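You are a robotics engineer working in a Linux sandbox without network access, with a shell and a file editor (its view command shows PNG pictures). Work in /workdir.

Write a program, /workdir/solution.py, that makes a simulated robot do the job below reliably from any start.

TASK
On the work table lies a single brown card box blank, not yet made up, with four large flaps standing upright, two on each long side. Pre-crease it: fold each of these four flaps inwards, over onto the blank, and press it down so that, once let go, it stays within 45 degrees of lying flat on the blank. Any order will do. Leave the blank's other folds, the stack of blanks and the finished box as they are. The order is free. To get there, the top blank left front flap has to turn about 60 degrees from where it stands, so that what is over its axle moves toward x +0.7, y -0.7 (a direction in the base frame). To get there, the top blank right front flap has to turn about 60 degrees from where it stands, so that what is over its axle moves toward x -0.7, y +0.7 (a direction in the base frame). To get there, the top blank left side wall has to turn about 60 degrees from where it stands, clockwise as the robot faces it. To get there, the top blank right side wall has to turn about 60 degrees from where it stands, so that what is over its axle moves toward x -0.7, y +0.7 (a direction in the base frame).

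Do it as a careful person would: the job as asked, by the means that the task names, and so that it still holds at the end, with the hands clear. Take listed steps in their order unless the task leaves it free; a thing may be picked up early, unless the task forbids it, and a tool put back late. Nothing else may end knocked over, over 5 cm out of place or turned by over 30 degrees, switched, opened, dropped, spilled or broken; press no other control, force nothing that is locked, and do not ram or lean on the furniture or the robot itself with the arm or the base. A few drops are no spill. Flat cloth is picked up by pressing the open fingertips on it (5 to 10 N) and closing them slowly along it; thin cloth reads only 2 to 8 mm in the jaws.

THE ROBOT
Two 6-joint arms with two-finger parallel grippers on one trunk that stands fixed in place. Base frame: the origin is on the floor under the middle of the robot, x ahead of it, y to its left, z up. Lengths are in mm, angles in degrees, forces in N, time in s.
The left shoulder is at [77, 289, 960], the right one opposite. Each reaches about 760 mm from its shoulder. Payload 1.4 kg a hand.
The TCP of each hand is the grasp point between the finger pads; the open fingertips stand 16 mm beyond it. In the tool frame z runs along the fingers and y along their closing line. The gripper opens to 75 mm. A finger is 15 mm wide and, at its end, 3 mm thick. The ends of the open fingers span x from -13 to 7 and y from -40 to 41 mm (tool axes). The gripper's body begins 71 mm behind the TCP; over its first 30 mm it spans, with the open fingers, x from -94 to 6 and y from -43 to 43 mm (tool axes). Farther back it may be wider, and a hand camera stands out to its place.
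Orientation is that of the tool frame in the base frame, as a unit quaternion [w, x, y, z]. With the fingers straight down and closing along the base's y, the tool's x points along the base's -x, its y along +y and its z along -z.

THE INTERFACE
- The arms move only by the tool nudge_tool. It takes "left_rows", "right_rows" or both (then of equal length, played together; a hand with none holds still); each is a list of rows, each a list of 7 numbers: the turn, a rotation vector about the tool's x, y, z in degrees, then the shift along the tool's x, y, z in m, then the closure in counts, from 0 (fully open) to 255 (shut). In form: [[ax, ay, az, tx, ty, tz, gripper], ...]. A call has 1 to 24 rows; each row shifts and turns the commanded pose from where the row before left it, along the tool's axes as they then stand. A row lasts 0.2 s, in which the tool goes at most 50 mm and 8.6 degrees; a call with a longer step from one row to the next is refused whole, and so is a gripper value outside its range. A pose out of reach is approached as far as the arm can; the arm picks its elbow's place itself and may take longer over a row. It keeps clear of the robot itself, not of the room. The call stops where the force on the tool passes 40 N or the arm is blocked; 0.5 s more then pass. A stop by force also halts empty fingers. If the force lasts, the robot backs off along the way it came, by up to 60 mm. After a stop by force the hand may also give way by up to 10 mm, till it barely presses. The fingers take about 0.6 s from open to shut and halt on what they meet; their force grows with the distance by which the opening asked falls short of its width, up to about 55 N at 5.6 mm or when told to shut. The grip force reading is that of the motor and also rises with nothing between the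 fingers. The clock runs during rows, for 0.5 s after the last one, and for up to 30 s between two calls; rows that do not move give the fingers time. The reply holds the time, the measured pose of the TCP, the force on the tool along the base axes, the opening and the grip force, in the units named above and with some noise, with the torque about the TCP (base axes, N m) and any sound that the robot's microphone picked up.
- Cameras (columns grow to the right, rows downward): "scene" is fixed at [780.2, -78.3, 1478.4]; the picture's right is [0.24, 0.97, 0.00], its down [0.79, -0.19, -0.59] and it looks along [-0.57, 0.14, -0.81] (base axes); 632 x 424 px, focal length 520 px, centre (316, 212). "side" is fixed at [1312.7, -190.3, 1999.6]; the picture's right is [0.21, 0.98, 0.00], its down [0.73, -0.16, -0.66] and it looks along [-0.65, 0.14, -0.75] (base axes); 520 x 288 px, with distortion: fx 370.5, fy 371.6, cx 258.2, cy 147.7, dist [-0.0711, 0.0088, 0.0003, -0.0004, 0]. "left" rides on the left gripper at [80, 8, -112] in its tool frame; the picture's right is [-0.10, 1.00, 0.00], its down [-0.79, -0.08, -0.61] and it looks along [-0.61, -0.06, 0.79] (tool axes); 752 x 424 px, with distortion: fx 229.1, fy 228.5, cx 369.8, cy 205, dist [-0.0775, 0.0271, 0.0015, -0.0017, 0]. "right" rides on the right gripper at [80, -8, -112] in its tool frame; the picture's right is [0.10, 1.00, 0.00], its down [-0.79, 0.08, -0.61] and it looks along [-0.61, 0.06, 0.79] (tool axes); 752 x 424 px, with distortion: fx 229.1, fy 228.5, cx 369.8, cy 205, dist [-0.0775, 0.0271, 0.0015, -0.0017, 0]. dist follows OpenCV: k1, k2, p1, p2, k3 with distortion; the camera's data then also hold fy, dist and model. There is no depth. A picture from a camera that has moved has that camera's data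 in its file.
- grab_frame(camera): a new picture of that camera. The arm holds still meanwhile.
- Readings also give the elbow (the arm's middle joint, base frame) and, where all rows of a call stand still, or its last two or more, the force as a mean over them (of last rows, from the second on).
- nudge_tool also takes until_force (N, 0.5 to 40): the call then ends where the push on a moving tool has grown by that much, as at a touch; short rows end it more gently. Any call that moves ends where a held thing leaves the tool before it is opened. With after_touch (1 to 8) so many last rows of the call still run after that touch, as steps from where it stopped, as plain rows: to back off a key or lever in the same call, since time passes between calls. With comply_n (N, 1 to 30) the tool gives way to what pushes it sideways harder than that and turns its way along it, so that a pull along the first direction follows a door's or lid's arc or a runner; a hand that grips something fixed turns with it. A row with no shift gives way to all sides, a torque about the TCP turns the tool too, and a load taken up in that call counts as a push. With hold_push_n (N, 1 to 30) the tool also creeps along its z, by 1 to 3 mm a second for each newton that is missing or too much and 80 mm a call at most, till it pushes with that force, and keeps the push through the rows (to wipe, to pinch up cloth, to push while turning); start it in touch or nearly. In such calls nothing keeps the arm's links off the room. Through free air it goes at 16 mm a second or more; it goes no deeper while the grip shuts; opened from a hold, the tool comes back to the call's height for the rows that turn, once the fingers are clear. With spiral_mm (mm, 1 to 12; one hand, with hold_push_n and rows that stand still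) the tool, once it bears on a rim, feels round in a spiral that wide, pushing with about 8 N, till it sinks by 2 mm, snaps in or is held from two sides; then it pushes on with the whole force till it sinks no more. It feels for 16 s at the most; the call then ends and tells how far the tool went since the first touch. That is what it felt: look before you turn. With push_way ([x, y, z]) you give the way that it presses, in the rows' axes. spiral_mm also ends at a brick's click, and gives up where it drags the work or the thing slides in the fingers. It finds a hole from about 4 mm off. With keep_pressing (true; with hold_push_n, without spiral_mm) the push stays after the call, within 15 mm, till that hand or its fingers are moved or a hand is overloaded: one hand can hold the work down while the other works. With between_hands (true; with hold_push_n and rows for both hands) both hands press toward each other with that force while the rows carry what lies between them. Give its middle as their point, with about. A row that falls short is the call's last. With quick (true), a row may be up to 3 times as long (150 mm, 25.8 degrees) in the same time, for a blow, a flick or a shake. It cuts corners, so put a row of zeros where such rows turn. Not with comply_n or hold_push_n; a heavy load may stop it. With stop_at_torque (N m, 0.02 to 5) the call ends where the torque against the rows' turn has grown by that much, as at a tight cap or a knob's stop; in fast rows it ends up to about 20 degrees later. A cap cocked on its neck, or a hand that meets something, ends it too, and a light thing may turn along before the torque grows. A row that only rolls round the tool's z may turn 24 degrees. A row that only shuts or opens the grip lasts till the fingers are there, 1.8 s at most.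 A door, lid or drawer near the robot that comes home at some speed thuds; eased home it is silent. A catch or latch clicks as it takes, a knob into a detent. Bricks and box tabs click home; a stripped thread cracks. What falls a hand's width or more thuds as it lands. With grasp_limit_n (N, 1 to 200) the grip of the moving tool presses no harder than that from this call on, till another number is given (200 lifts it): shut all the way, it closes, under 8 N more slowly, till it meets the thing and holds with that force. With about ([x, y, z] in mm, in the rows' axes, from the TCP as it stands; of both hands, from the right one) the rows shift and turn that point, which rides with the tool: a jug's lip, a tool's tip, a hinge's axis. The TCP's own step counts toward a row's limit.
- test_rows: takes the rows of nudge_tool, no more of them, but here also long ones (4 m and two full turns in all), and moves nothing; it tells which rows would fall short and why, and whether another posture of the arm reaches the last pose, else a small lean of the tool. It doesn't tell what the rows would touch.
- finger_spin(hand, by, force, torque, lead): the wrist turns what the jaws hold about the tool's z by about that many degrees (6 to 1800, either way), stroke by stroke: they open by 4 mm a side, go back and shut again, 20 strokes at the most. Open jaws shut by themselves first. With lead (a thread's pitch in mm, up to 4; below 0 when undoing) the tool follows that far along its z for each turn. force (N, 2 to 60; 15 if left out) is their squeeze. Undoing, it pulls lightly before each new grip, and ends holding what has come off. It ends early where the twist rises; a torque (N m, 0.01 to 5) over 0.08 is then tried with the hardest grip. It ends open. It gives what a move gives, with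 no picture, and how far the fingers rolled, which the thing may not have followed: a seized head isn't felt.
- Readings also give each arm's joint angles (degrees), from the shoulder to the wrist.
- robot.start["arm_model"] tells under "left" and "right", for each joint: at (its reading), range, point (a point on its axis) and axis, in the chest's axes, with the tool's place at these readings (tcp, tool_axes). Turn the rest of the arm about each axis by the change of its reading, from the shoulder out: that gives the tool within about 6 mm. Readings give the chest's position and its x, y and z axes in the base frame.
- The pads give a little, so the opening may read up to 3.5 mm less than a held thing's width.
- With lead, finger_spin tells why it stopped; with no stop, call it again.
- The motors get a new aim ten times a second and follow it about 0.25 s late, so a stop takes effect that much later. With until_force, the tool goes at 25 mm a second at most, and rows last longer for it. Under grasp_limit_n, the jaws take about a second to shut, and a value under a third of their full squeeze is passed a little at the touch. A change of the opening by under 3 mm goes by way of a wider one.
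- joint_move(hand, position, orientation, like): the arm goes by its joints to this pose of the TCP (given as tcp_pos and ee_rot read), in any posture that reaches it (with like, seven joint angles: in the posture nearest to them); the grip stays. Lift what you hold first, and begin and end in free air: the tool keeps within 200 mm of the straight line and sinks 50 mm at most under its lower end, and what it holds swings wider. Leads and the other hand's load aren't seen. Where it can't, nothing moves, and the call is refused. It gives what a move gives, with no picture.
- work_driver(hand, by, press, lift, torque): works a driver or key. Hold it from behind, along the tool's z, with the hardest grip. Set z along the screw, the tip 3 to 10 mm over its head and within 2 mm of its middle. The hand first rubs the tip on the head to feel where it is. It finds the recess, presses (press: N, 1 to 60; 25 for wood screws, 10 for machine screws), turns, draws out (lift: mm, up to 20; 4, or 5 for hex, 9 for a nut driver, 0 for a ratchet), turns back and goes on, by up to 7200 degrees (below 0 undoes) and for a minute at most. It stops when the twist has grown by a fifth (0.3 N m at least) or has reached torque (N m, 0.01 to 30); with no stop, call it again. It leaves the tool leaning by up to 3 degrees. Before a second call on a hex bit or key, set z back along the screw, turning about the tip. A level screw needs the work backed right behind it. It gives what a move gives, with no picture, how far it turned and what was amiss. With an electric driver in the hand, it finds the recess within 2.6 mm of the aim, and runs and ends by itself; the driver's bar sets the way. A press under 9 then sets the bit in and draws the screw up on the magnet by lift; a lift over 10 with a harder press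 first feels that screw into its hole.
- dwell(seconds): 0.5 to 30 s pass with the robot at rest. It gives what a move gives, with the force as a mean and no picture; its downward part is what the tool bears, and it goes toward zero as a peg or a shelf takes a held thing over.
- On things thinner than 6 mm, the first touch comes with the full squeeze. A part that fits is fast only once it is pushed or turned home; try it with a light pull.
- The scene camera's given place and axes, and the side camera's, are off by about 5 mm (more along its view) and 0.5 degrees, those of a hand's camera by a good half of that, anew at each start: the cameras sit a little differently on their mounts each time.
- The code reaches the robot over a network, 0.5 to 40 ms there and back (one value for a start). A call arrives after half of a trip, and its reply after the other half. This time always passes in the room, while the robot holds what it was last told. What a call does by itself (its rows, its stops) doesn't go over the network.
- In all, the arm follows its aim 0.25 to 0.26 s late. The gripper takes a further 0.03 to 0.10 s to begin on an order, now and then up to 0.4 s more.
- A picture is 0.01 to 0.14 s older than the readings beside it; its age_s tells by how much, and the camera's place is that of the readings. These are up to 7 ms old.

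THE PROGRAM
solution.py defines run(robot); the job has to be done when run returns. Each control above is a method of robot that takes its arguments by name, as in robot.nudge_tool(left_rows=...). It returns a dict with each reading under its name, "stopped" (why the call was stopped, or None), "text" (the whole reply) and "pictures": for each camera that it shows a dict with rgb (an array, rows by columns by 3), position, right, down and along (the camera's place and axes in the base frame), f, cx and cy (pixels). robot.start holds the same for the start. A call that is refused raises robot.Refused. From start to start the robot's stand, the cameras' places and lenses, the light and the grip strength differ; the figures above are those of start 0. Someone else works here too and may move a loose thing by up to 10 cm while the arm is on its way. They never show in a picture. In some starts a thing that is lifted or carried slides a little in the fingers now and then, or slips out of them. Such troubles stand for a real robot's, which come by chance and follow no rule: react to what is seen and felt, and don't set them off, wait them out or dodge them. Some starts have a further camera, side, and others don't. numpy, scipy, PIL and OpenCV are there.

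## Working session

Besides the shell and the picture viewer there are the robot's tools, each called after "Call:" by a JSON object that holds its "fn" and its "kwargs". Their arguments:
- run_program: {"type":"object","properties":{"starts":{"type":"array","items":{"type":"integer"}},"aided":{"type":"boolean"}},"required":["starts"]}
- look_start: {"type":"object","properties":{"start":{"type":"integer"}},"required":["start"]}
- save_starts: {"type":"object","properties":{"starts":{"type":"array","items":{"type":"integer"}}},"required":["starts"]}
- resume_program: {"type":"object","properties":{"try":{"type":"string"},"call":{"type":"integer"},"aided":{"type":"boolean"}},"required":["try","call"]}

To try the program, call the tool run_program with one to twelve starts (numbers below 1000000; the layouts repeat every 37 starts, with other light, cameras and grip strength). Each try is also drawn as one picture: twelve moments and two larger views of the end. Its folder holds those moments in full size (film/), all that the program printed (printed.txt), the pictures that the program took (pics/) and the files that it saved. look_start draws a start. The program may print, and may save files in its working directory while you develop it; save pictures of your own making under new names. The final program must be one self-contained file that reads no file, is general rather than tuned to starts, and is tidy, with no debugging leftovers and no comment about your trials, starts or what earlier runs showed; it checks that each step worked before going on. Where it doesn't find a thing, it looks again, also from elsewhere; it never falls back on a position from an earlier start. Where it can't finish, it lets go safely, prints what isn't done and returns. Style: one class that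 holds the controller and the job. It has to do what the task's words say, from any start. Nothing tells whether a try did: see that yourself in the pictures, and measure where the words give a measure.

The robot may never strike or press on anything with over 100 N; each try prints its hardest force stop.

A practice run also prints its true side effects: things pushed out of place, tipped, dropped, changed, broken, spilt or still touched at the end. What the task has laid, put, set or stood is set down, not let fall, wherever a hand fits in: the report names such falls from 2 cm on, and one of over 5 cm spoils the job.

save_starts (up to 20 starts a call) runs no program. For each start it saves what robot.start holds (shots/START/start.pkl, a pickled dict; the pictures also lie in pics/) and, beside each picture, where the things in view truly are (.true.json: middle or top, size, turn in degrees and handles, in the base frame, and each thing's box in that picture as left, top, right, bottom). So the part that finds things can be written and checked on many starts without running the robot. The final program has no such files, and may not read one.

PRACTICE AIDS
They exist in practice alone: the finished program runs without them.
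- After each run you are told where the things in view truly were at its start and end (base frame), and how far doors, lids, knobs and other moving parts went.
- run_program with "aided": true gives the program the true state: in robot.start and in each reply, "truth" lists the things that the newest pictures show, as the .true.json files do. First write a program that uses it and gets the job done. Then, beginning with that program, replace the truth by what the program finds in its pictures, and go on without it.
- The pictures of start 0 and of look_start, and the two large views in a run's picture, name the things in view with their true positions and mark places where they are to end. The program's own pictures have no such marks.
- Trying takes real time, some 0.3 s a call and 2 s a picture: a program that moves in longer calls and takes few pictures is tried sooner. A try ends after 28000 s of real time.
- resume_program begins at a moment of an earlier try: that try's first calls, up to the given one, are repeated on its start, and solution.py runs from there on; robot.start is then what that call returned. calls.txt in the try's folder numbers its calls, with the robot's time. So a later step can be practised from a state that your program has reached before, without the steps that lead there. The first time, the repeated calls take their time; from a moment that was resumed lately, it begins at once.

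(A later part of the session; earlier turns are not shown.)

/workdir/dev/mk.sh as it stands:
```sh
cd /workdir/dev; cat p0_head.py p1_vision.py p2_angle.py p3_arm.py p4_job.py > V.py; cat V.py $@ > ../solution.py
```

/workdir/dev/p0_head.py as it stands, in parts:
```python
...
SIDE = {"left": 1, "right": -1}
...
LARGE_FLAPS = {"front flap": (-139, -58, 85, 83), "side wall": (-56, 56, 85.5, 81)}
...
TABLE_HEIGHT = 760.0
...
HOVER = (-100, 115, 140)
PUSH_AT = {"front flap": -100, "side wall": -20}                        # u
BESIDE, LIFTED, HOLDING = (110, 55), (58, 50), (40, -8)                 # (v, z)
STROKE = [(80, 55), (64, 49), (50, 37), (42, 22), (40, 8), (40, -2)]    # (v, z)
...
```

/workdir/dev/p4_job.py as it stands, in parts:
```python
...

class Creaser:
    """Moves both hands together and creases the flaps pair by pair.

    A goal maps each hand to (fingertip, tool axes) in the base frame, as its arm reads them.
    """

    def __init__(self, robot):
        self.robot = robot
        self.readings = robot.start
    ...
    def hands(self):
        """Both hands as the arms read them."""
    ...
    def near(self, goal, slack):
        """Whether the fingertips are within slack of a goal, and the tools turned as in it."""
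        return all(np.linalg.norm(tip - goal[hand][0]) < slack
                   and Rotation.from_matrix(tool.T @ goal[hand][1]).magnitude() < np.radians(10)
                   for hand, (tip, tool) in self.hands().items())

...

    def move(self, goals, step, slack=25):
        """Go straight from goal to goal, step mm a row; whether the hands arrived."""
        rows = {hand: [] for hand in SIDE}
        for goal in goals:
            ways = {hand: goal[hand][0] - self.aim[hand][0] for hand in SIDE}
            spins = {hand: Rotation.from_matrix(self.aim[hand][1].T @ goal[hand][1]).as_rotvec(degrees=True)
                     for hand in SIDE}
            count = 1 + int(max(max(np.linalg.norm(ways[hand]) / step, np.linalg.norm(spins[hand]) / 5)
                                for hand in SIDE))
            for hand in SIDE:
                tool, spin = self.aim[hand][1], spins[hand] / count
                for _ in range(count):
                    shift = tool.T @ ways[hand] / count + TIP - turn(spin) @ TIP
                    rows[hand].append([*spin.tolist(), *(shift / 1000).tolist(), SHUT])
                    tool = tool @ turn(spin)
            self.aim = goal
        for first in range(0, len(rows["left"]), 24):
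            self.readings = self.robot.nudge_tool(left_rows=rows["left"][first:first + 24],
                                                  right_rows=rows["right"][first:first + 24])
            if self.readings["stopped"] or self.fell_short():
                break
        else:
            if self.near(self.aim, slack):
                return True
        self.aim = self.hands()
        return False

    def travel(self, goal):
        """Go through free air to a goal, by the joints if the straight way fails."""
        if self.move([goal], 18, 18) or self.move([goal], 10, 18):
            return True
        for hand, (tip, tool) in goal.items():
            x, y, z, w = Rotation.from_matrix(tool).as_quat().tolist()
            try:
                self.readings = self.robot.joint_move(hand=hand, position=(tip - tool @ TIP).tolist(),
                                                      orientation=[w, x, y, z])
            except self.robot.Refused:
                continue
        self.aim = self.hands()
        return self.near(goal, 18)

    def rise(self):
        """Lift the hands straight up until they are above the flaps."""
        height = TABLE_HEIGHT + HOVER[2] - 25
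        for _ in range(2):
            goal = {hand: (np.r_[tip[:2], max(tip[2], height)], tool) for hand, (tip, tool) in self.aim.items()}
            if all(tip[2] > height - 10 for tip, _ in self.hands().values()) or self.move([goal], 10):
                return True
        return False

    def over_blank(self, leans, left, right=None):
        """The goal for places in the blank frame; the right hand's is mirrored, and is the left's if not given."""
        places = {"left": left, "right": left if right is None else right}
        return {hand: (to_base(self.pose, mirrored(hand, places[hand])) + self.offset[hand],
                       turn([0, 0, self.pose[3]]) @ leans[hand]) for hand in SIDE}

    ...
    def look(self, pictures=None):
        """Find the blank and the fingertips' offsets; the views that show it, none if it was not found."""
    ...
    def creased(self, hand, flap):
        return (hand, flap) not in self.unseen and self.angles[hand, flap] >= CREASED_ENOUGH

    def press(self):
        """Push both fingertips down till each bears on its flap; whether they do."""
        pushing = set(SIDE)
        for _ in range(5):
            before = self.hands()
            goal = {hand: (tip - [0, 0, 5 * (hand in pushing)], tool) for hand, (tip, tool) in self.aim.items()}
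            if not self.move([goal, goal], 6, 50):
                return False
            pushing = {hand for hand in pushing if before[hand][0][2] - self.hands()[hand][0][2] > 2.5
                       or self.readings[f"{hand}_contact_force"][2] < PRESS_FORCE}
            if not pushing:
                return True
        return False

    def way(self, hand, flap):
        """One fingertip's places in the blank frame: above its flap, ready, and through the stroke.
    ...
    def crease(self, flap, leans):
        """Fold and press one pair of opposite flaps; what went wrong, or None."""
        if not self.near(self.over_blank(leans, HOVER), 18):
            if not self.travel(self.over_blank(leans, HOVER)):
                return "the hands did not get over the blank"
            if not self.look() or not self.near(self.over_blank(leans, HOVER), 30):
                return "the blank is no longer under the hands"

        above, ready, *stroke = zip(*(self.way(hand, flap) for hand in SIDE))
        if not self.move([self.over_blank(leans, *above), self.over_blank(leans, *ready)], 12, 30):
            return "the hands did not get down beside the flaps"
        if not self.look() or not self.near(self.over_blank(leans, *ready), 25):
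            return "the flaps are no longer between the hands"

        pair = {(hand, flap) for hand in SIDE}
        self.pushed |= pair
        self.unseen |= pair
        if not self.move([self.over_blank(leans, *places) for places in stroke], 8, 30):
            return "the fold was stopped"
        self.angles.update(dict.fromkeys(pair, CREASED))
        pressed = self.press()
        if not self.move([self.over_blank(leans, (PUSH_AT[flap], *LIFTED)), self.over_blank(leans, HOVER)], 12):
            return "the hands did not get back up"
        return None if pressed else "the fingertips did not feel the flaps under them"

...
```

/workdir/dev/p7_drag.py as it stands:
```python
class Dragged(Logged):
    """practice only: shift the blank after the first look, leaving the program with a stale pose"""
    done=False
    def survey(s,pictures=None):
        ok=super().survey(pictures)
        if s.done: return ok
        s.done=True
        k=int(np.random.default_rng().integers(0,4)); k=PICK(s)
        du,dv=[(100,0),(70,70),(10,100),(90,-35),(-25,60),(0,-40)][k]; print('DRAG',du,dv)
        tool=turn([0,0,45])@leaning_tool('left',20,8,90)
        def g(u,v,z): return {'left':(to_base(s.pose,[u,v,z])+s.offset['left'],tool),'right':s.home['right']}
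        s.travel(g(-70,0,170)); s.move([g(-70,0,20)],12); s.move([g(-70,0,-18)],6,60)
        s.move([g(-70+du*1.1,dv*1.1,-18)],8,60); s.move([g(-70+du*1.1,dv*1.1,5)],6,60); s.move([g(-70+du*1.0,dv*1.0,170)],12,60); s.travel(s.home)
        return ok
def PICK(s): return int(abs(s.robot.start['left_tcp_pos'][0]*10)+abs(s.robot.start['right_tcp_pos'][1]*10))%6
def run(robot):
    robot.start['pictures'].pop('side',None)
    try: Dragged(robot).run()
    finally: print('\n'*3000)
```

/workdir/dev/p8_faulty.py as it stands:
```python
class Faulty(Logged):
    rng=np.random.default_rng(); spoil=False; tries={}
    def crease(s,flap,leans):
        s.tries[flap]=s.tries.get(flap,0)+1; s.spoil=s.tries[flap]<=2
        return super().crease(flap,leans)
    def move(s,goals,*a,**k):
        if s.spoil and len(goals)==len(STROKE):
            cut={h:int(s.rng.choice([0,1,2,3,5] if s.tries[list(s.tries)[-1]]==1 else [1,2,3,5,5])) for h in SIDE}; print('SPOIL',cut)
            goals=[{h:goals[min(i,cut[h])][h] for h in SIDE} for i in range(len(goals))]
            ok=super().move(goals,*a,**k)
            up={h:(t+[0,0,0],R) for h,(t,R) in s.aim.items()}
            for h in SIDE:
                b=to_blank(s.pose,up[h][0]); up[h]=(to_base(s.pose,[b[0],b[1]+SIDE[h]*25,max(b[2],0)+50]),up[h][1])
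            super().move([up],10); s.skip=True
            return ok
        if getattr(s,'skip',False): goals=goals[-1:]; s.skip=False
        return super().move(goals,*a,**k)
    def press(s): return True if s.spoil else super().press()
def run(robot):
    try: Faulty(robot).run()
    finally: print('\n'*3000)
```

Call:
{"fn": "run_program", "kwargs": {"starts": [3,12,4,20], "aided": true}}

```text
start 3: the program ran to its end; ended at 87 s after 51 calls; force stops 0; side effects: blank was pushed out of place; picture: runs/012_start3/film.png
truly, at the start (base frame, mm): top blank left front flap middle [392.0, 35.0, 801.0], turned to 99.8 degrees (shut 90.0, open 0.0); top blank right front flap middle [502.0, -75.0, 801.0], turned to 99.8 degrees (shut 90.0, open 0.0); top blank left side wall middle [460.0, 106.0, 800.0], turned to 99.9 degrees (shut 90.0, open 0.0); top blank right side wall middle [572.0, -6.0, 800.0], turned to 99.9 degrees (shut 90.0, open 0.0); top blank left back flap middle [516.0, 189.0, 770.0], turned to 35.9 degrees (shut 90.0, open 0.0); top blank middle [516.0, 50.0, 760.0], turned -45.0 degrees; top blank front wall middle [447.0, -20.0, 760.0], turned to 0.0 degrees (shut 90.0, open 0.0); top blank left lid flap middle [585.0, 262.0, 770.0], turned to 37.8 degrees (shut 90.0, open 0.0); top blank back wall middle [586.0, 119.0, 760.0], turned to -0.0 degrees (shut 90.0, open 0.0); top blank lid middle [656.0, 190.0, 760.0], turned to -0.0 degrees (shut 90.0, open 0.0); top blank left lip tab middle [640.0, 315.0, 770.0], turned to 36.2 degrees (shut 90.0, open 0.0); top blank right back flap middle [656.0, 49.0, 769.0], turned to 28.9 degrees (shut 90.0, open 0.0); top blank lid lip middle [710.0, 244.0, 760.0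], turned to 0.0 degrees (shut 90.0, open 0.0); top blank right lid flap middle [729.0, 117.0, 768.0], turned to 27.9 degrees (shut 90.0, open 0.0)
truly, at the end (base frame, mm): top blank left front flap middle [490.0, 85.0, 768.0], turned to 169.5 degrees (shut 90.0, open 0.0); top blank right front flap middle [549.0, 20.0, 768.0], turned to 169.5 degrees (shut 90.0, open 0.0); top blank left side wall middle [561.0, 153.0, 768.0], turned to 169.5 degrees (shut 90.0, open 0.0); top blank right side wall middle [623.0, 84.0, 768.0], turned to 169.4 degrees (shut 90.0, open 0.0); top blank front wall middle [520.0, 52.0, 760.0], turned to 0.0 degrees (shut 90.0, open 0.0); top blank left back flap middle [599.0, 258.0, 770.0], turned to 36.1 degrees (shut 90.0, open 0.0); top blank middle [592.0, 118.0, 760.0], turned -48.0 degrees; top blank back wall middle [665.0, 185.0, 760.0], turned to -0.0 degrees (shut 90.0, open 0.0); top blank left lid flap middle [670.0, 327.0, 770.0], turned to 37.9 degrees (shut 90.0, open 0.0); top blank right back flap middle [732.0, 112.0, 769.0], turned to 28.8 degrees (shut 90.0, open 0.0); top blank lid middle [739.0, 252.0, 760.0], turned to -0.0 degrees (shut 90.0, open 0.0)
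truly, parts that move: top blank left front flap turns from 90 (shut) to 0 (open) degrees: 99.8 at the start, 99.8 to 176 on the way, 169.5 at the end; top blank right front flap turns from 90 (shut) to 0 (open) degrees: 99.8 at the start, 99.8 to 176 on the way, 169.5 at the end; top blank left side wall turns from 90 (shut) to 0 (open) degrees: 99.9 at the start, 99.9 to 176 on the way, 169.5 at the end; top blank right side wall turns from 90 (shut) to 0 (open) degrees: 99.9 at the start, 99.9 to 176 on the way, 169.4 at the end; top blank left back flap turns from 90 (shut) to 0 (open) degrees: 35.9 at the start, 35.9 to 36.1 on the way, 36.1 at the end; top blank front wall turns from 90 (shut) to 0 (open) degrees: 0 at the start, 0 to 0.1 on the way, 0 at the end; top blank left lid flap turns from 90 (shut) to 0 (open) degrees: 37.8 at the start, 37.8 to 37.9 on the way, 37.9 at the end; top blank back wall turns from 90 (shut) to 0 (open) degrees: -0 at the start, -0 to -0 on the way, -0 at the end

start 12: the program ran to its end; ended at 167 s after 116 calls; force stops 0; side effects: blank was pushed out of place; picture: runs/012_start12/film.png
truly, at the start (base frame, mm): top blank left front flap middle [392.0, 35.0, 801.0], turned to 99.8 degrees (shut 90.0, open 0.0); top blank right front flap middle [502.0, -75.0, 801.0], turned to 99.8 degrees (shut 90.0, open 0.0); top blank left side wall middle [460.0, 106.0, 800.0], turned to 99.9 degrees (shut 90.0, open 0.0); top blank right side wall middle [572.0, -6.0, 800.0], turned to 99.9 degrees (shut 90.0, open 0.0); top blank front wall middle [447.0, -20.0, 760.0], turned to 0.0 degrees (shut 90.0, open 0.0); top blank left back flap middle [516.0, 189.0, 770.0], turned to 35.9 degrees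 (shut 90.0, open 0.0); top blank middle [516.0, 50.0, 760.0], turned -45.0 degrees; top blank back wall middle [586.0, 119.0, 760.0], turned to -0.0 degrees (shut 90.0, open 0.0); top blank left lid flap middle [585.0, 262.0, 770.0], turned to 37.8 degrees (shut 90.0, open 0.0); top blank lid middle [656.0, 190.0, 760.0], turned to -0.0 degrees (shut 90.0, open 0.0); top blank right back flap middle [656.0, 49.0, 769.0], turned to 28.9 degrees (shut 90.0, open 0.0); top blank left lip tab middle [640.0, 315.0, 770.0], turned to 36.2 degrees (shut 90.0, open 0.0)
truly, at the end (base frame, mm): top blank left front flap middle [450.0, 146.0, 787.0], turned to 141.0 degrees (shut 90.0, open 0.0); top blank right front flap middle [510.0, 31.0, 801.0], turned to 100.0 degrees (shut 90.0, open 0.0); top blank left side wall middle [525.0, 215.0, 800.0], turned to 100.4 degrees (shut 90.0, open 0.0); top blank right side wall middle [598.0, 75.0, 800.0], turned to 100.1 degrees (shut 90.0, open 0.0); top blank front wall middle [475.0, 100.0, 760.0], turned to 0.0 degrees (shut 90.0, open 0.0); top blank middle [561.0, 145.0, 760.0], turned -62.0 degrees; top blank left back flap middle [603.0, 278.0, 770.0], turned to 36.1 degrees (shut 90.0, open 0.0); top blank back wall middle [649.0, 191.0, 760.0], turned to -0.0 degrees (shut 90.0, open 0.0)
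truly, parts that move: top blank left front flap turns from 90 (shut) to 0 (open) degrees: 99.8 at the start, 99.8 to 142.1 on the way, 141 at the end; top blank right front flap turns from 90 (shut) to 0 (open) degrees: 99.8 at the start, 99.8 to 103.4 on the way, 100 at the end; top blank left side wall turns from 90 (shut) to 0 (open) degrees: 99.9 at the start, 99.9 to 100.4 on the way, 100.4 at the end; top blank right side wall turns from 90 (shut) to 0 (open) degrees: 99.9 at the start, 99.9 to 100.2 on the way, 100.1 at the end; top blank front wall turns from 90 (shut) to 0 (open) degrees: 0 at the start, 0 to 0 on the way, 0 at the end; top blank left back flap turns from 90 (shut) to 0 (open) degrees: 35.9 at the start, 35.9 to 36.1 on the way, 36.1 at the end; top blank back wall turns from 90 (shut) to 0 (open) degrees: -0 at the start, -0 to -0 on the way, -0 at the end; top blank left lid flap turns from 90 (shut) to 0 (open) degrees: 37.8 at the start, 37.8 to 37.9 on the way, 37.9 at the end

start 4: the program ran to its end; ended at 79 s after 44 calls; force stops 0; side effects: blank was pushed out of place; picture: runs/012_start4/film.png
truly, at the start (base frame, mm): top blank left front flap middle [321.0, 106.0, 801.0], turned to 99.8 degrees (shut 90.0, open 0.0); top blank right front flap middle [431.0, -4.0, 801.0], turned to 99.8 degrees (shut 90.0, open 0.0); top blank left side wall middle [390.0, 176.0, 800.0], turned to 99.9 degrees (shut 90.0, open 0.0); top blank right side wall middle [501.0, 64.0, 800.0], turned to 99.9 degrees (shut 90.0, open 0.0); top blank left back flap middle [446.0, 260.0, 770.0], turned to 35.9 degrees (shut 90.0, open 0.0); top blank back wall middle [515.0, 190.0, 760.0], turned to -0.0 degrees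 (shut 90.0, open 0.0); top blank left lid flap middle [514.0, 332.0, 770.0], turned to 37.8 degrees (shut 90.0, open 0.0); top blank middle [445.0, 120.0, 760.0], turned -45.0 degrees; top blank lid middle [586.0, 261.0, 760.0], turned to -0.0 degrees (shut 90.0, open 0.0); top blank front wall middle [376.0, 51.0, 760.0], turned to 0.0 degrees (shut 90.0, open 0.0); top blank left lip tab middle [569.0, 386.0, 770.0], turned to 36.2 degrees (shut 90.0, open 0.0); top blank right back flap middle [586.0, 120.0, 769.0], turned to 28.9 degrees (shut 90.0, open 0.0); top blank lid lip middle [639.0, 314.0, 760.0], turned to 0.0 degrees (shut 90.0, open 0.0); top blank right lid flap middle [658.0, 188.0, 768.0], turned to 27.9 degrees (shut 90.0, open 0.0); top blank right lip tab middle [711.0, 244.0, 769.0], turned to 30.9 degrees (shut 90.0, open 0.0); kraft box lid lip middle [703.0, 72.0, 824.0], turned to 79.0 degrees (shut 90.0, open 0.0)
truly, at the end (base frame, mm): top blank left front flap middle [411.0, 148.0, 768.0], turned to 169.4 degrees (shut 90.0, open 0.0); top blank right front flap middle [470.0, 82.0, 768.0], turned to 169.4 degrees (shut 90.0, open 0.0); top blank left side wall middle [483.0, 215.0, 768.0], turned to 169.4 degrees (shut 90.0, open 0.0); top blank right side wall middle [544.0, 146.0, 768.0], turned to 169.6 degrees (shut 90.0, open 0.0); top blank middle [513.0, 181.0, 760.0], turned -48.0 degrees; top blank left back flap middle [521.0, 320.0, 770.0], turned to 36.1 degrees (shut 90.0, open 0.0); top blank front wall middle [441.0, 115.0, 760.0], turned to 0.0 degrees (shut 90.0, open 0.0); top blank back wall middle [587.0, 247.0, 760.0], turned to -0.0 degrees (shut 90.0, open 0.0); top blank left lid flap middle [593.0, 389.0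, 770.0], turned to 37.9 degrees (shut 90.0, open 0.0); top blank right back flap middle [653.0, 173.0, 769.0], turned to 28.8 degrees (shut 90.0, open 0.0); top blank lid middle [661.0, 313.0, 760.0], turned to -0.0 degrees (shut 90.0, open 0.0); top blank left lip tab middle [651.0, 439.0, 770.0], turned to 36.1 degrees (shut 90.0, open 0.0); kraft box left lip tab middle [730.0, 157.0, 821.0], turned to 90.0 degrees (shut 90.0, open 0.0); kraft box lid lip middle [703.0, 72.0, 824.0], turned to 79.0 degrees (shut 90.0, open 0.0); top blank right lid flap middle [730.0, 237.0, 768.0], turned to 27.8 degrees (shut 90.0, open 0.0); kraft box front wall middle [709.0, 71.0, 801.0], turned to 90.3 degrees (shut 90.0, open 0.0)
truly, parts that move: top blank left front flap turns from 90 (shut) to 0 (open) degrees: 99.8 at the start, 99.8 to 176 on the way, 169.4 at the end; top blank right front flap turns from 90 (shut) to 0 (open) degrees: 99.8 at the start, 99.8 to 176 on the way, 169.4 at the end; top blank left side wall turns from 90 (shut) to 0 (open) degrees: 99.9 at the start, 99.9 to 176 on the way, 169.4 at the end; top blank right side wall turns from 90 (shut) to 0 (open) degrees: 99.9 at the start, 99.9 to 176 on the way, 169.6 at the end; top blank left back flap turns from 90 (shut) to 0 (open) degrees: 35.9 at the start, 35.9 to 36.1 on the way, 36.1 at the end; top blank back wall turns from 90 (shut) to 0 (open) degrees: -0 at the start, -0.1 to -0 on the way, -0 at the end; top blank left lid flap turns from 90 (shut) to 0 (open) degrees: 37.8 at the start, 37.8 to 37.9 on the way, 37.9 at the end; top blank lid turns from 90 (shut) to 0 (open) degrees: -0 at the start, -0 to -0 on the way, -0 at the end

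start 20: the program ran to its end; ended at 76 s after 42 calls; force stops 0; side effects: none; picture: runs/012_start20/film.png
truly, at the start (base frame, mm): top blank left front flap middle [356.0, 70.0, 801.0], turned to 99.8 degrees (shut 90.0, open 0.0); top blank right front flap middle [466.0, -40.0, 801.0], turned to 99.8 degrees (shut 90.0, open 0.0); top blank left side wall middle [425.0, 141.0, 800.0], turned to 99.9 degrees (shut 90.0, open 0.0); top blank right side wall middle [537.0, 29.0, 800.0], turned to 99.9 degrees (shut 90.0, open 0.0); top blank front wall middle [412.0, 16.0, 760.0], turned to 0.0 degrees (shut 90.0, open 0.0); top blank left back flap middle [481.0, 224.0, 770.0], turned to 35.9 degrees (shut 90.0, open 0.0); top blank middle [481.0, 85.0, 760.0], turned -45.0 degrees; top blank left lid flap middle [549.0, 297.0, 770.0], turned to 37.8 degrees (shut 90.0, open 0.0); top blank back wall middle [551.0, 155.0, 760.0], turned to -0.0 degrees (shut 90.0, open 0.0); top blank lid middle [621.0, 225.0, 760.0], turned to -0.0 degrees (shut 90.0, open 0.0); top blank right back flap middle [621.0, 84.0, 769.0], turned to 28.9 degrees (shut 90.0, open 0.0); top blank left lip tab middle [604.0, 350.0, 770.0], turned to 36.2 degrees (shut 90.0, open 0.0); top blank lid lip middle [675.0, 279.0, 760.0], turned to 0.0 degrees (shut 90.0, open 0.0); kraft box lid lip middle [738.0, 36.0, 824.0], turned to 79.0 degrees (shut 90.0, open 0.0); top blank right lid flap middle [694.0, 152.0, 768.0], turned to 27.9 degrees (shut 90.0, open 0.0); kraft box front wall middle [744.0, 36.0, 801.0], turned to 90.3 degrees (shut 90.0, open 0.0)
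truly, at the end (base frame, mm): top blank left front flap middle [333.0, 68.0, 768.0], turned to 169.4 degrees (shut 90.0, open 0.0); top blank right front flap middle [390.0, 2.0, 768.0], turned to 169.4 degrees (shut 90.0, open 0.0); top blank left side wall middle [406.0, 134.0, 768.0], turned to 169.1 degrees (shut 90.0, open 0.0); top blank right side wall middle [466.0, 64.0, 768.0], turned to 169.5 degrees (shut 90.0, open 0.0); top blank front wall middle [361.0, 35.0, 760.0], turned to 0.0 degrees (shut 90.0, open 0.0); top blank left back flap middle [447.0, 238.0, 770.0], turned to 36.1 degrees (shut 90.0, open 0.0); top blank middle [436.0, 99.0, 760.0], turned -49.0 degrees; top blank back wall middle [511.0, 163.0, 760.0], turned to -0.0 degrees (shut 90.0, open 0.0); top blank left lid flap middle [520.0, 305.0, 770.0], turned to 37.9 degrees (shut 90.0, open 0.0); top blank lid middle [586.0, 228.0, 760.0], turned to -0.0 degrees (shut 90.0, open 0.0); top blank right back flap middle [576.0, 88.0, 769.0], turned to 28.8 degrees (shut 90.0, open 0.0); top blank left lip tab middle [579.0, 354.0, 770.0], turned to 36.1 degrees (shut 90.0, open 0.0); top blank lid lip middle [644.0, 278.0, 760.0], turned to 0.0 degrees (shut 90.0, open 0.0); top blank right lid flap middle [653.0, 150.0, 768.0], turned to 27.8 degrees (shut 90.0, open 0.0); kraft box lid lip middle [738.0, 36.0, 824.0], turned to 79.0 degrees (shut 90.0, open 0.0); kraft box front wall middle [744.0, 36.0, 801.0], turned to 90.3 degrees (shut 90.0, open 0.0)
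truly, parts that move: top blank left front flap turns from 90 (shut) to 0 (open) degrees: 99.8 at the start, 99.8 to 176 on the way, 169.4 at the end; top blank right front flap turns from 90 (shut) to 0 (open) degrees: 99.8 at the start, 99.8 to 176 on the way, 169.4 at the end; top blank left side wall turns from 90 (shut) to 0 (open) degrees: 99.9 at the start, 99.9 to 176 on the way, 169.1 at the end; top blank right side wall turns from 90 (shut) to 0 (open) degrees: 99.9 at the start, 99.9 to 176 on the way, 169.5 at the end; top blank front wall turns from 90 (shut) to 0 (open) degrees: 0 at the start, 0 to 0.1 on the way, 0 at the end; top blank left back flap turns from 90 (shut) to 0 (open) degrees: 35.9 at the start, 35.9 to 36.2 on the way, 36.1 at the end; top blank left lid flap turns from 90 (shut) to 0 (open) degrees: 37.8 at the start, 37.8 to 37.9 on the way, 37.9 at the end; top blank back wall turns from 90 (shut) to 0 (open) degrees: -0 at the start, -0.1 to -0 on the way, -0 at the end
```

```bash
cd /workdir; grep -v '^$' runs/012_start12/printed.txt | grep -v SURVEY | cut -c1-200 | head -70; for s in 3 4; do echo == $s; grep -v '^$' runs/012_start$s/printed.txt | grep -v -E '^ mv|LOOK|SURVEY' | cut -c1-190; done
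```

```text
LOOK 0 True [519.  50. 765.  45.] sc 139/0.99 ri 112/0.97 le 124/0.91 [-3.  5. -2.] [-3.  4. -1.] [100. 100. 100. 100.] 0 | true [516.  50. 760.  45.] [100. 100. 100. 100.]
DRAG 90 -35
 mv 5 l [-68.   4. 173.] lag 6 Fz -3 r [-267.   19.  195.] lag 1 Fz 0 [516.  50. 760.  45.] [100. 100. 100. 100.]
 mv 8 l [-70.  -2.  28.] lag 8 Fz 2 r [-267.   19.  195.] lag 1 Fz 1 [516.  50. 760.  45.] [100. 100. 100. 100.]
 mv 10 l [-70.  -4.  -5.] lag 14 Fz 3 r [-267.   19.  195.] lag 1 Fz 1 [516.  50. 760.  45.] [100. 100. 100. 100.]
 mv 14 l [ 26. -46.  -5.] lag 15 Fz 2 r [-267.   19.  195.] lag 1 Fz -1 [603.  87. 760.  47.] [100. 100. 100. 100.]
 mv 15 l [ 25. -36.  -2.] lag 8 Fz -2 r [-267.   19.  195.] lag 1 Fz 0 [603.  87. 760.  47.] [100. 100. 100. 100.]
MOVE TROUBLE None ["left hand out of reach, approached as far as the arm can: row 10 (row 10: the arm can't take that pose from this posture; short by 11.0 mm and 0.0 degrees)"]
 mv 18 l [ 21. -27.  90.] lag 80 Fz -3 r [-267.   19.  195.] lag 1 Fz 1 [603.  87. 760.  47.] [100. 100. 100. 100.]
 mv 22 l [-87. 214. 211.] lag 1 Fz -4 r [-267.   19.  195.] lag 1 Fz -2 [603.  87. 760.  47.] [100. 100. 100. 100.]
 mv 25 l [-99. 110. 151.] lag 12 Fz -0 r [-101. -111.  140.] lag 4 Fz 0 [603.  87. 760.  47.] [100. 100. 100. 100.]
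LOOK 1 True [606.  89. 761.  47.] sc 82/0.86 ri 183/0.97 le 105/0.82 [ 0. 10. -9.] [-5. -2.  3.] [100. 100. 100. 100.] 0 | true [603.  87. 760.  47.] [100. 100. 100. 100.]
At the front flaps the blank is no longer under the hands; looking again.
LOOK 2 True [606.  89. 761.  47.] sc 82/0.86 ri 183/0.97 le 105/0.82 [-0. 10. -9.] [-5. -2.  3.] [100. 100. 100. 100.] 0 | true [603.  87. 760.  47.] [100. 100. 100. 100.]
 mv 33 l [-101.  114.  155.] lag 15 Fz -2 r [ -99. -116.  143.] lag 3 Fz -0 [603.  87. 760.  47.] [100. 100. 100. 100.]
LOOK 3 True [604.  91. 759.  46.] sc 53/0.56 ri 94/0.97 le 96/0.81 [ 1.  5. -8.] [-2. -5.  7.] [100. 100. 100. 100.] 0 | true [603.  87. 760.  47.] [100. 100. 100. 100.]
 mv 37 l [-98.  98.  76.] lag 24 Fz 2 r [ -98. -109.   64.] lag 9 Fz 2 [603.  87. 760.  47.] [100. 100. 100. 100.]
LOOK 4 True [606.  88. 761.  47.] sc 85/0.93 ri 103/0.84 le 98/0.82 [ -1.  10. -11.] [-3. -3.  3.] [100. 100. 100. 100.] 0 | true [603.  87. 760.  47.] [100. 100. 100. 100.]
At the front flaps the flaps are no longer between the hands; looking again.
 mv 42 l [-99. 105. 133.] lag 10 Fz -2 r [-102. -104.   97.] lag 14 Fz -2 [603.  87. 760.  47.] [100. 100. 100. 100.]
LOOK 5 True [606.  88. 761.  47.] sc 70/0.75 ri 111/0.86 le 96/0.82 [-2. 10. -9.] [-2. -4.  2.] [100. 100. 100. 100.] 0 | true [603.  87. 760.  47.] [100. 100. 100. 100.]
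 mv 46 l [-100.  109.  149.] lag 11 Fz -2 r [-100. -111.  128.] lag 13 Fz -2 [603.  87. 760.  47.] [100. 100. 100. 100.]
LOOK 6 True [608.  87. 760.  47.] sc 57/0.62 ri 103/0.82 le 98/0.82 [-4. 10. -8.] [ 1. -8. -1.] [100. 100. 100. 100.] 0 | true [603.  87. 760.  47.] [100. 100. 100. 100.]
 mv 52 l [-98.  98.  76.] lag 24 Fz 3 r [ -96. -107.   65.] lag 11 Fz 2 [603.  87. 760.  47.] [100. 100. 100. 100.]
LOOK 7 True [607.  88. 761.  47.] sc 83/0.91 ri 92/0.82 le 96/0.80 [ -3.   9. -11.] [-1. -2.  4.] [100. 100. 100. 100.] 0 | true [603.  87. 760.  47.] [100. 100. 100. 100.]
At the front flaps the flaps are no longer between the hands; looking again.
 mv 56 l [-99. 105. 134.] lag 10 Fz -3 r [-103. -111.   96.] lag 15 Fz -3 [603.  87. 760.  47.] [100. 100. 100. 100.]
LOOK 8 True [607.  87. 760.  47.] sc 66/0.72 ri 107/0.86 le 99/0.82 [-3. 10. -9.] [ 0. -6. -0.] [100. 100. 100. 100.] 0 | true [603.  87. 760.  47.] [100. 100. 100. 100.]
 mv 60 l [-100.  111.  148.] lag 9 Fz -3 r [ -99. -109.  128.] lag 14 Fz -3 [603.  87. 760.  47.] [100. 100. 100. 100.]
LOOK 9 True [606.  88. 762.  47.] sc 57/0.65 ri 101/0.94 le 99/0.82 [ -1.  11. -10.] [-4. -6.  5.] [100. 100. 100. 100.] 0 | true [603.  87. 760.  47.] [100. 100. 100. 100.]
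 mv 65 l [-99.  98.  76.] lag 24 Fz 2 r [ -97. -109.   65.] lag 11 Fz 2 [603.  87. 760.  47.] [100. 100. 100. 100.]
LOOK 10 True [606.  88. 761.  47.] sc 88/0.97 ri 108/0.92 le 98/0.81 [ -1.  10. -11.] [-3. -3.  2.] [100. 100. 100. 100.] 0 | true [603.  87. 760.  47.] [100. 100. 100. 100.]
At the front flaps the flaps are no longer between the hands; looking again.
 mv 70 l [-101.  105.  133.] lag 9 Fz -3 r [-104. -108.   98.] lag 14 Fz -3 [603.  87. 760.  47.] [100. 100. 100. 100.]
LOOK 11 True [607.  88. 760.  47.] sc 69/0.71 ri 117/0.92 le 99/0.82 [-2. 10. -9.] [-2. -4.  0.] [100. 100. 100. 100.] 0 | true [603.  87. 760.  47.] [100. 100. 100. 100.]
 mv 75 l [-101.  110.  148.] lag 10 Fz -2 r [ -99. -112.  138.] lag 4 Fz -2 [603.  87. 760.  47.] [100. 100. 100. 100.]
LOOK 12 True [605.  89. 759.  46.] sc 56/0.56 ri 96/0.94 le 98/0.82 [-0.  6. -7.] [-1. -6.  7.] [100. 100. 100. 100.] 0 | true [603.  87. 760.  47.] [100. 100. 100. 100.]
 mv 80 l [-99.  98.  75.] lag 24 Fz 3 r [ -99. -110.   65.] lag 10 Fz 2 [603.  87. 760.  47.] [100. 100. 100. 100.]
LOOK 13 True [605.  88. 762.  47.] sc 87/0.95 ri 115/1.00 le 98/0.82 [ -0.  10. -11.] [-5. -3.  4.] [100. 100. 100. 100.] 0 | true [603.  87. 760.  47.] [100. 100. 100. 100.]
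 mv 88 l [-98.  28.  21.] lag 26 Fz 1 r [-98. -40.   6.] lag 8 Fz 2 [581. 113. 760.  37.] [130. 101. 100. 100.]
 mv 89 l [-98.  28.  17.] lag 27 Fz 2 r [-98. -40.   5.] lag 12 Fz 3 [580. 113. 760.  37.] [129. 101. 100. 100.]
 mv 90 l [-98.  27.  12.] lag 28 Fz 2 r [-97. -41.   5.] lag 17 Fz 5 [580. 113. 760.  37.] [129. 101. 100. 100.]
 mv 90 l [-98.  27.   6.] lag 27 Fz 1 r [-96. -41.   4.] lag 22 Fz 6 [580. 113. 760.  37.] [129. 101. 100. 100.]
 mv 92 l [-98.  25.   4.] lag 31 Fz 2 r [-96. -41.   4.] lag 22 Fz 6 [580. 113. 760.  37.] [130. 100. 100. 100.]
 mv 92 l [-97.  22.   4.] lag 36 Fz 3 r [-96. -41.   4.] lag 22 Fz 6 [581. 113. 760.  37.] [130. 101. 100. 100.]
 mv 96 l [-101.  106.  154.] lag 16 Fz 0 r [ -99. -113.  144.] lag 5 Fz -1 [579. 114. 760.  37.] [129. 100. 100. 100.]
At the front flaps the fingertips did not feel the flaps under them; looking again.
LOOK 14 True [583. 118. 758.  36.] sc 35/0.36 ri 81/0.96 le 82/0.75 [-1.  5. -8.] [ 0. -5.  6.] [170. 170. 100. 100.] 2 | true [579. 114. 760.  37.] [129. 100. 100. 100.]
 mv 102 l [-99. 107. 152.] lag 14 Fz -0 r [-100. -114.  135.] lag 5 Fz -1 [579. 114. 760.  37.] [129. 100. 100. 100.]
LOOK 15 True [581. 115. 762.  37.] sc 61/0.69 ri 98/0.99 le 104/0.90 [ -1.   9. -10.] [-5. -2.  7.] [130. 102. 100. 100.] 0 | true [579. 114. 760.  37.] [129. 100. 100. 100.]
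 mv 107 l [-97.  99.  73.] lag 21 Fz 1 r [ -99. -110.   62.] lag 8 Fz 1 [579. 114. 760.  37.] [129. 100. 100. 100.]
LOOK 16 True [580. 115. 762.  37.] sc 88/0.82 ri 104/0.97 le 103/0.82 [ -1.   6. -12.] [-5. -1.  6.] [130. 102. 100. 100.] 0 | true [579. 114. 760.  37.] [129. 100. 100. 100.]
 mv 114 l [-98.  29.  18.] lag 22 Fz 2 r [-98. -40.   6.] lag 9 Fz 3 [562. 143. 760.  28.] [141. 101. 100. 100.]
 mv 115 l [-98.  29.  12.] lag 22 Fz 1 r [-98. -40.   3.] lag 10 Fz 3 [561. 144. 760.  28.] [141. 101. 100. 100.]
 mv 116 l [-97.  28.   8.] lag 24 Fz 2 r [-97. -40.   3.] lag 15 Fz 4 [561. 144. 760.  28.] [141. 101. 100. 100.]
 mv 117 l [-97.  27.   4.] lag 25 Fz 3 r [-96. -40.   2.] lag 19 Fz 7 [561. 145. 760.  28.] [142. 100. 100. 100.]
 mv 118 l [-95.  24.   4.] lag 31 Fz 3 r [-96. -40.   2.] lag 19 Fz 6 [562. 144. 760.  28.] [141. 102. 100. 100.]
 mv 119 l [-94.  20.   4.] lag 37 Fz 6 r [-96. -40.   2.] lag 19 Fz 6 [562. 144. 760.  28.] [141. 103. 100. 100.]
 mv 123 l [-100.  107.  152.] lag 14 Fz -2 r [-100. -113.  134.] lag 7 Fz -2 [561. 145. 760.  28.] [141. 100. 100. 100.]
LOOK 17 True [563. 146. 761.  28.] sc 59/0.61 ri 101/0.97 le 92/0.83 [ -1.   7. -10.] [-4. -3.  7.] [170. 170. 100. 100.] 2 | true [561. 145. 760.  28.] [141. 100. 100. 100.]
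 mv 128 l [-98. 106. 151.] lag 14 Fz 1 r [-101. -114.  134.] lag 6 Fz -1 [561. 145. 760.  28.] [141. 100. 100. 100.]
LOOK 18 True [560. 148. 761.  27.] sc 72/0.59 ri 108/0.97 le 112/0.93 [ 1.  1. -8.] [-2. -2.  9.] [142. 100. 100. 100.] 0 | true [561. 145. 760.  28.] [141. 100. 100. 100.]
 mv 133 l [-96.  99.  71.] lag 19 Fz 2 r [ -99. -110.   62.] lag 7 Fz 2 [561. 145. 760.  28.] [141. 100. 100. 100.]
LOOK 19 False [560. 148. 761.  27.] sc 44/0.46 ri 79/0.58 le 81/0.60 [ 1.  1. -8.] [-2. -2.  9.] [142. 100. 100. 100.] 0 | true [561. 145. 760.  28.] [141. 100. 100. 100.]
At the front flaps the flaps are no longer between the hands; looking again.
 mv 137 l [-101.  105.  129.] lag 8 Fz -3 r [-104. -108.   95.] lag 11 Fz -3 [561. 145. 760.  28.] [141. 100. 100. 100.]
LOOK 20 False [560. 148. 761.  27.] sc 40/0.41 ri 80/0.60 le 36/0.31 [ 1.  1. -8.] [-2. -2.  9.] [142. 100. 100. 100.] 0 | true [561. 145. 760.  28.] [141. 100. 100. 100.]
 mv 144 l [-149.  240.  239.] lag 5 Fz -0 r [-413. -287.  220.] lag 4 Fz 2 [561. 145. 760.  28.] [141. 100. 100. 100.]
LOOK 21 True [563. 145. 762.  28.] sc 125/0.98 ri 146/0.97 le 130/0.98 [-1.  0. -5.] [-1.  3.  2.] [142. 100. 100. 100.] 0 | true [561. 145. 760.  28.] [141. 100. 100. 100.]
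 mv 151 l [-98. 111. 155.] lag 16 Fz 2 r [-104. -115.  140.] lag 4 Fz 0 [561. 145. 760.  28.] [141. 100. 100. 100.]
== 3
DRAG 100 0
At the front flaps the blank is no longer under the hands; looking again.
Done: the left front flap stays 9 degrees off flat.
Done: the right front flap stays 10 degrees off flat.
Done: the left side wall stays 12 degrees off flat.
Done: the right side wall stays 12 degrees off flat.
== 4
DRAG 100 0
At the front flaps the blank is no longer under the hands; looking again.
Done: the left front flap stays 12 degrees off flat.
Done: the right front flap stays 12 degrees off flat.
Done: the left side wall stays 10 degrees off flat.
Done: the right side wall stays 12 degrees off flat.
```

View /workdir/runs/012_start12/film.png

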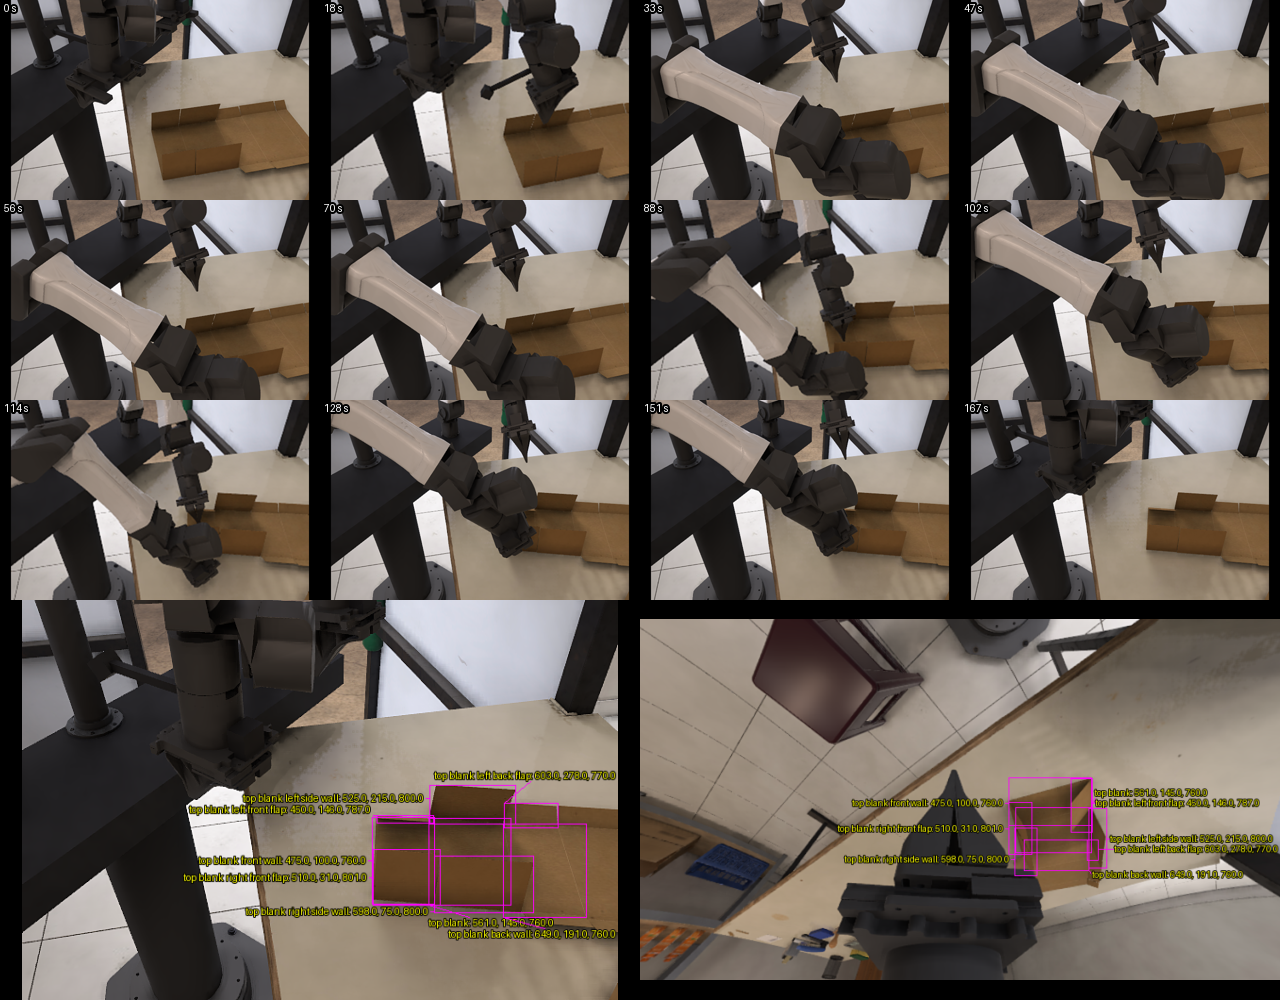

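```bash
cd /workdir/dev; python3 - <<'E'
p=open('p0_head.py').read()
a=p.index("BESIDE, LIFTED"); b=p.index("PRESS_FORCE")
p=p[:a]+'''BESIDE, LIFTED, HOLDING = (110, 58), (58, 50), (40, -4)                 # (v, z)
STROKE = [(80, 58), (64, 53), (50, 42), (42, 27), (40, 13), (40, 3)]    # (v, z)
'''+p[b:]
open('p0_head.py','w').write(p)
p=open('p4_job.py').read()
p=p.replace("def move(self, goals, step, slack=25):","def move(self, goals, step, slack=40):")
p=p.replace("if self.move([goal], 18, 18) or self.move([goal], 10, 18):","if self.move([goal], 18) or self.move([goal], 10):")
p=p.replace("return self.near(goal, 18)","return self.near(goal, 40)")
p=p.replace('''    def rise(self):''','''    def settle(self, goal):
        """Aim past a goal till the soft arms stand at it; by how much each hand's aim then leads it."""
        for _ in range(3):
            if self.near(goal, 4):
                break
            self.move([shifted(self.aim, {hand: np.clip(goal[hand][0] - tip, -20, 20)
                                          for hand, (tip, _) in self.hands().items()})], 8)
        return {hand: self.aim[hand][0] - tip for hand, (tip, _) in self.hands().items()}

    def rise(self):''')
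p=p.replace('''class Creaser:''','''def shifted(goal, shifts):
    return {hand: (tip + shifts[hand], tool) for hand, (tip, tool) in goal.items()}


class Creaser:''')
p=p.replace("goal = {hand: (tip - [0, 0, 5 * (hand in pushing)], tool) for hand, (tip, tool) in self.aim.items()}\n            if not self.move([goal, goal], 6, 50):",
 "goal = shifted(self.aim, {hand: [0, 0, -5 * (hand in pushing)] for hand in SIDE})\n            if not self.move([goal, goal], 6, 65):")
a=p.index("        if not self.near(self.over_blank(leans, HOVER), 18):"); b=p.index("        pair = {")
p=p[:a]+'''        if not self.near(self.over_blank(leans, HOVER), 25):
            if not self.travel(self.over_blank(leans, HOVER)):
                return "the hands did not get over the blank"
            if not self.look() or not self.near(self.over_blank(leans, HOVER), 45):
                return "the blank is no longer under the hands"

        above, ready, *stroke = zip(*(self.way(hand, flap) for hand in SIDE))
        if not self.move([self.over_blank(leans, *above), self.over_blank(leans, *ready)], 12):
            return "the hands did not get down beside the flaps"
        lead = self.settle(self.over_blank(leans, *ready))
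        if not self.look() or not self.near(self.over_blank(leans, *ready), 22):
            return "the flaps are no longer between the hands"

'''+p[b:]
p=p.replace("self.move([self.over_blank(leans, *places) for places in stroke], 8, 30)","self.move([shifted(self.over_blank(leans, *places), lead) for places in stroke], 8, 50)")
open('p4_job.py','w').write(p)
E
sed -n '/def way/,/def crease_all/p' p4_job.py
```

```text
    def way(self, hand, flap):
        """One fingertip's places in the blank frame: above its flap, ready, and through the stroke.

        A hand whose flap is down already holds the blank there while the other one folds.
        """
        if self.creased(hand, flap):
            places = [(HOLDING[0], LIFTED[1])] + [HOLDING] * (1 + len(STROKE))
        else:
            outward = max(0, LARGE_FLAPS[flap][3] * np.cos(np.radians(self.angles[hand, flap])))
            places = [(BESIDE[0] + outward, BESIDE[1] + 45), (BESIDE[0] + outward, BESIDE[1])] + STROKE
        return [(PUSH_AT[flap], v, z) for v, z in places]

    def crease(self, flap, leans):
        """Fold and press one pair of opposite flaps; what went wrong, or None."""
        if not self.near(self.over_blank(leans, HOVER), 25):
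            if not self.travel(self.over_blank(leans, HOVER)):
                return "the hands did not get over the blank"
            if not self.look() or not self.near(self.over_blank(leans, HOVER), 45):
                return "the blank is no longer under the hands"

        above, ready, *stroke = zip(*(self.way(hand, flap) for hand in SIDE))
        if not self.move([self.over_blank(leans, *above), self.over_blank(leans, *ready)], 12):
            return "the hands did not get down beside the flaps"
        lead = self.settle(self.over_blank(leans, *ready))
        if not self.look() or not self.near(self.over_blank(leans, *ready), 22):
            return "the flaps are no longer between the hands"

        pair = {(hand, flap) for hand in SIDE}
        self.pushed |= pair
        self.unseen |= pair
        if not self.move([shifted(self.over_blank(leans, *places), lead) for places in stroke], 8, 50):
            return "the fold was stopped"
        self.angles.update(dict.fromkeys(pair, CREASED))
        pressed = self.press()
        if not self.move([self.over_blank(leans, (PUSH_AT[flap], *LIFTED)), self.over_blank(leans, HOVER)], 12):
            return "the hands did not get back up"
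        return None if pressed else "the fingertips did not feel the flaps under them"

    def crease_all(self):
```

```bash
cd /workdir/dev; python3 - <<'E'
p=open('p4_job.py').read()
a=p.index("    def settle("); b=p.index("    def over_blank(")
p=p[:a]+'''    def settle(self, goal):
        """Aim past a goal till the soft arms stand at it; by how much each hand's aim then leads it."""
        for _ in range(3):
            misses = {hand: np.clip(goal[hand][0] - tip, -20, 20) for hand, (tip, _) in self.hands().items()}
            if self.near(goal, 4) or not self.move([shifted(self.aim, misses)], 8):
                break
        return {hand: self.aim[hand][0] - tip for hand, (tip, _) in self.hands().items()}

    def above_flaps(self):
        return all(tip[2] > TABLE_HEIGHT + ABOVE for tip, _ in self.hands().values())

    def rise(self):
        """Lift the hands straight up; whether they are above the flaps."""
        for _ in range(2):
            if not self.above_flaps():
                self.move([{hand: (np.r_[tip[:2], max(tip[2], TABLE_HEIGHT + HOVER[2])], tool)
                            for hand, (tip, tool) in self.aim.items()}], 10)
        return self.above_flaps()

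'''+p[b:]
a=p.index("        if self.creased(hand, flap):\n            places"); b=p.index("        return [(PUSH_AT[flap], v, z)")
p=p[:a]+'''        if self.creased(hand, flap):
            ready = (HOLDING[0], BESIDE[1])
            stroke = [HOLDING] * (1 + len(STROKE))
        else:
            outward = max(0, LARGE_FLAPS[flap][3] * np.cos(np.radians(self.angles[hand, flap])))
            ready = (BESIDE[0] + outward, BESIDE[1])
            stroke = [ready] + STROKE
'''+p[b:]
p=p.replace("        return [(PUSH_AT[flap], v, z) for v, z in places]","        return [(PUSH_AT[flap], v, z) for v, z in [(ready[0], ABOVE), ready] + stroke]")
open('p4_job.py','w').write(p)
p=open('p0_head.py').read()
p=p.replace("PUSH_AT = {","ABOVE = 105                                                             # z\nPUSH_AT = {")
open('p0_head.py','w').write(p)
p=open('p8_faulty.py').read()
p=p.replace("len(goals)==len(STROKE)","len(goals)==len(STROKE)+1").replace("[0,1,2,3,5] if","[1,2,3,4,6] if").replace("[1,2,3,5,5]","[3,6,6,6,6]")
open('p8_faulty.py','w').write(p)
E
sh mk.sh p9_log.py p7_drag.py; python3 -c "import V"
```

```text
(no output)
```

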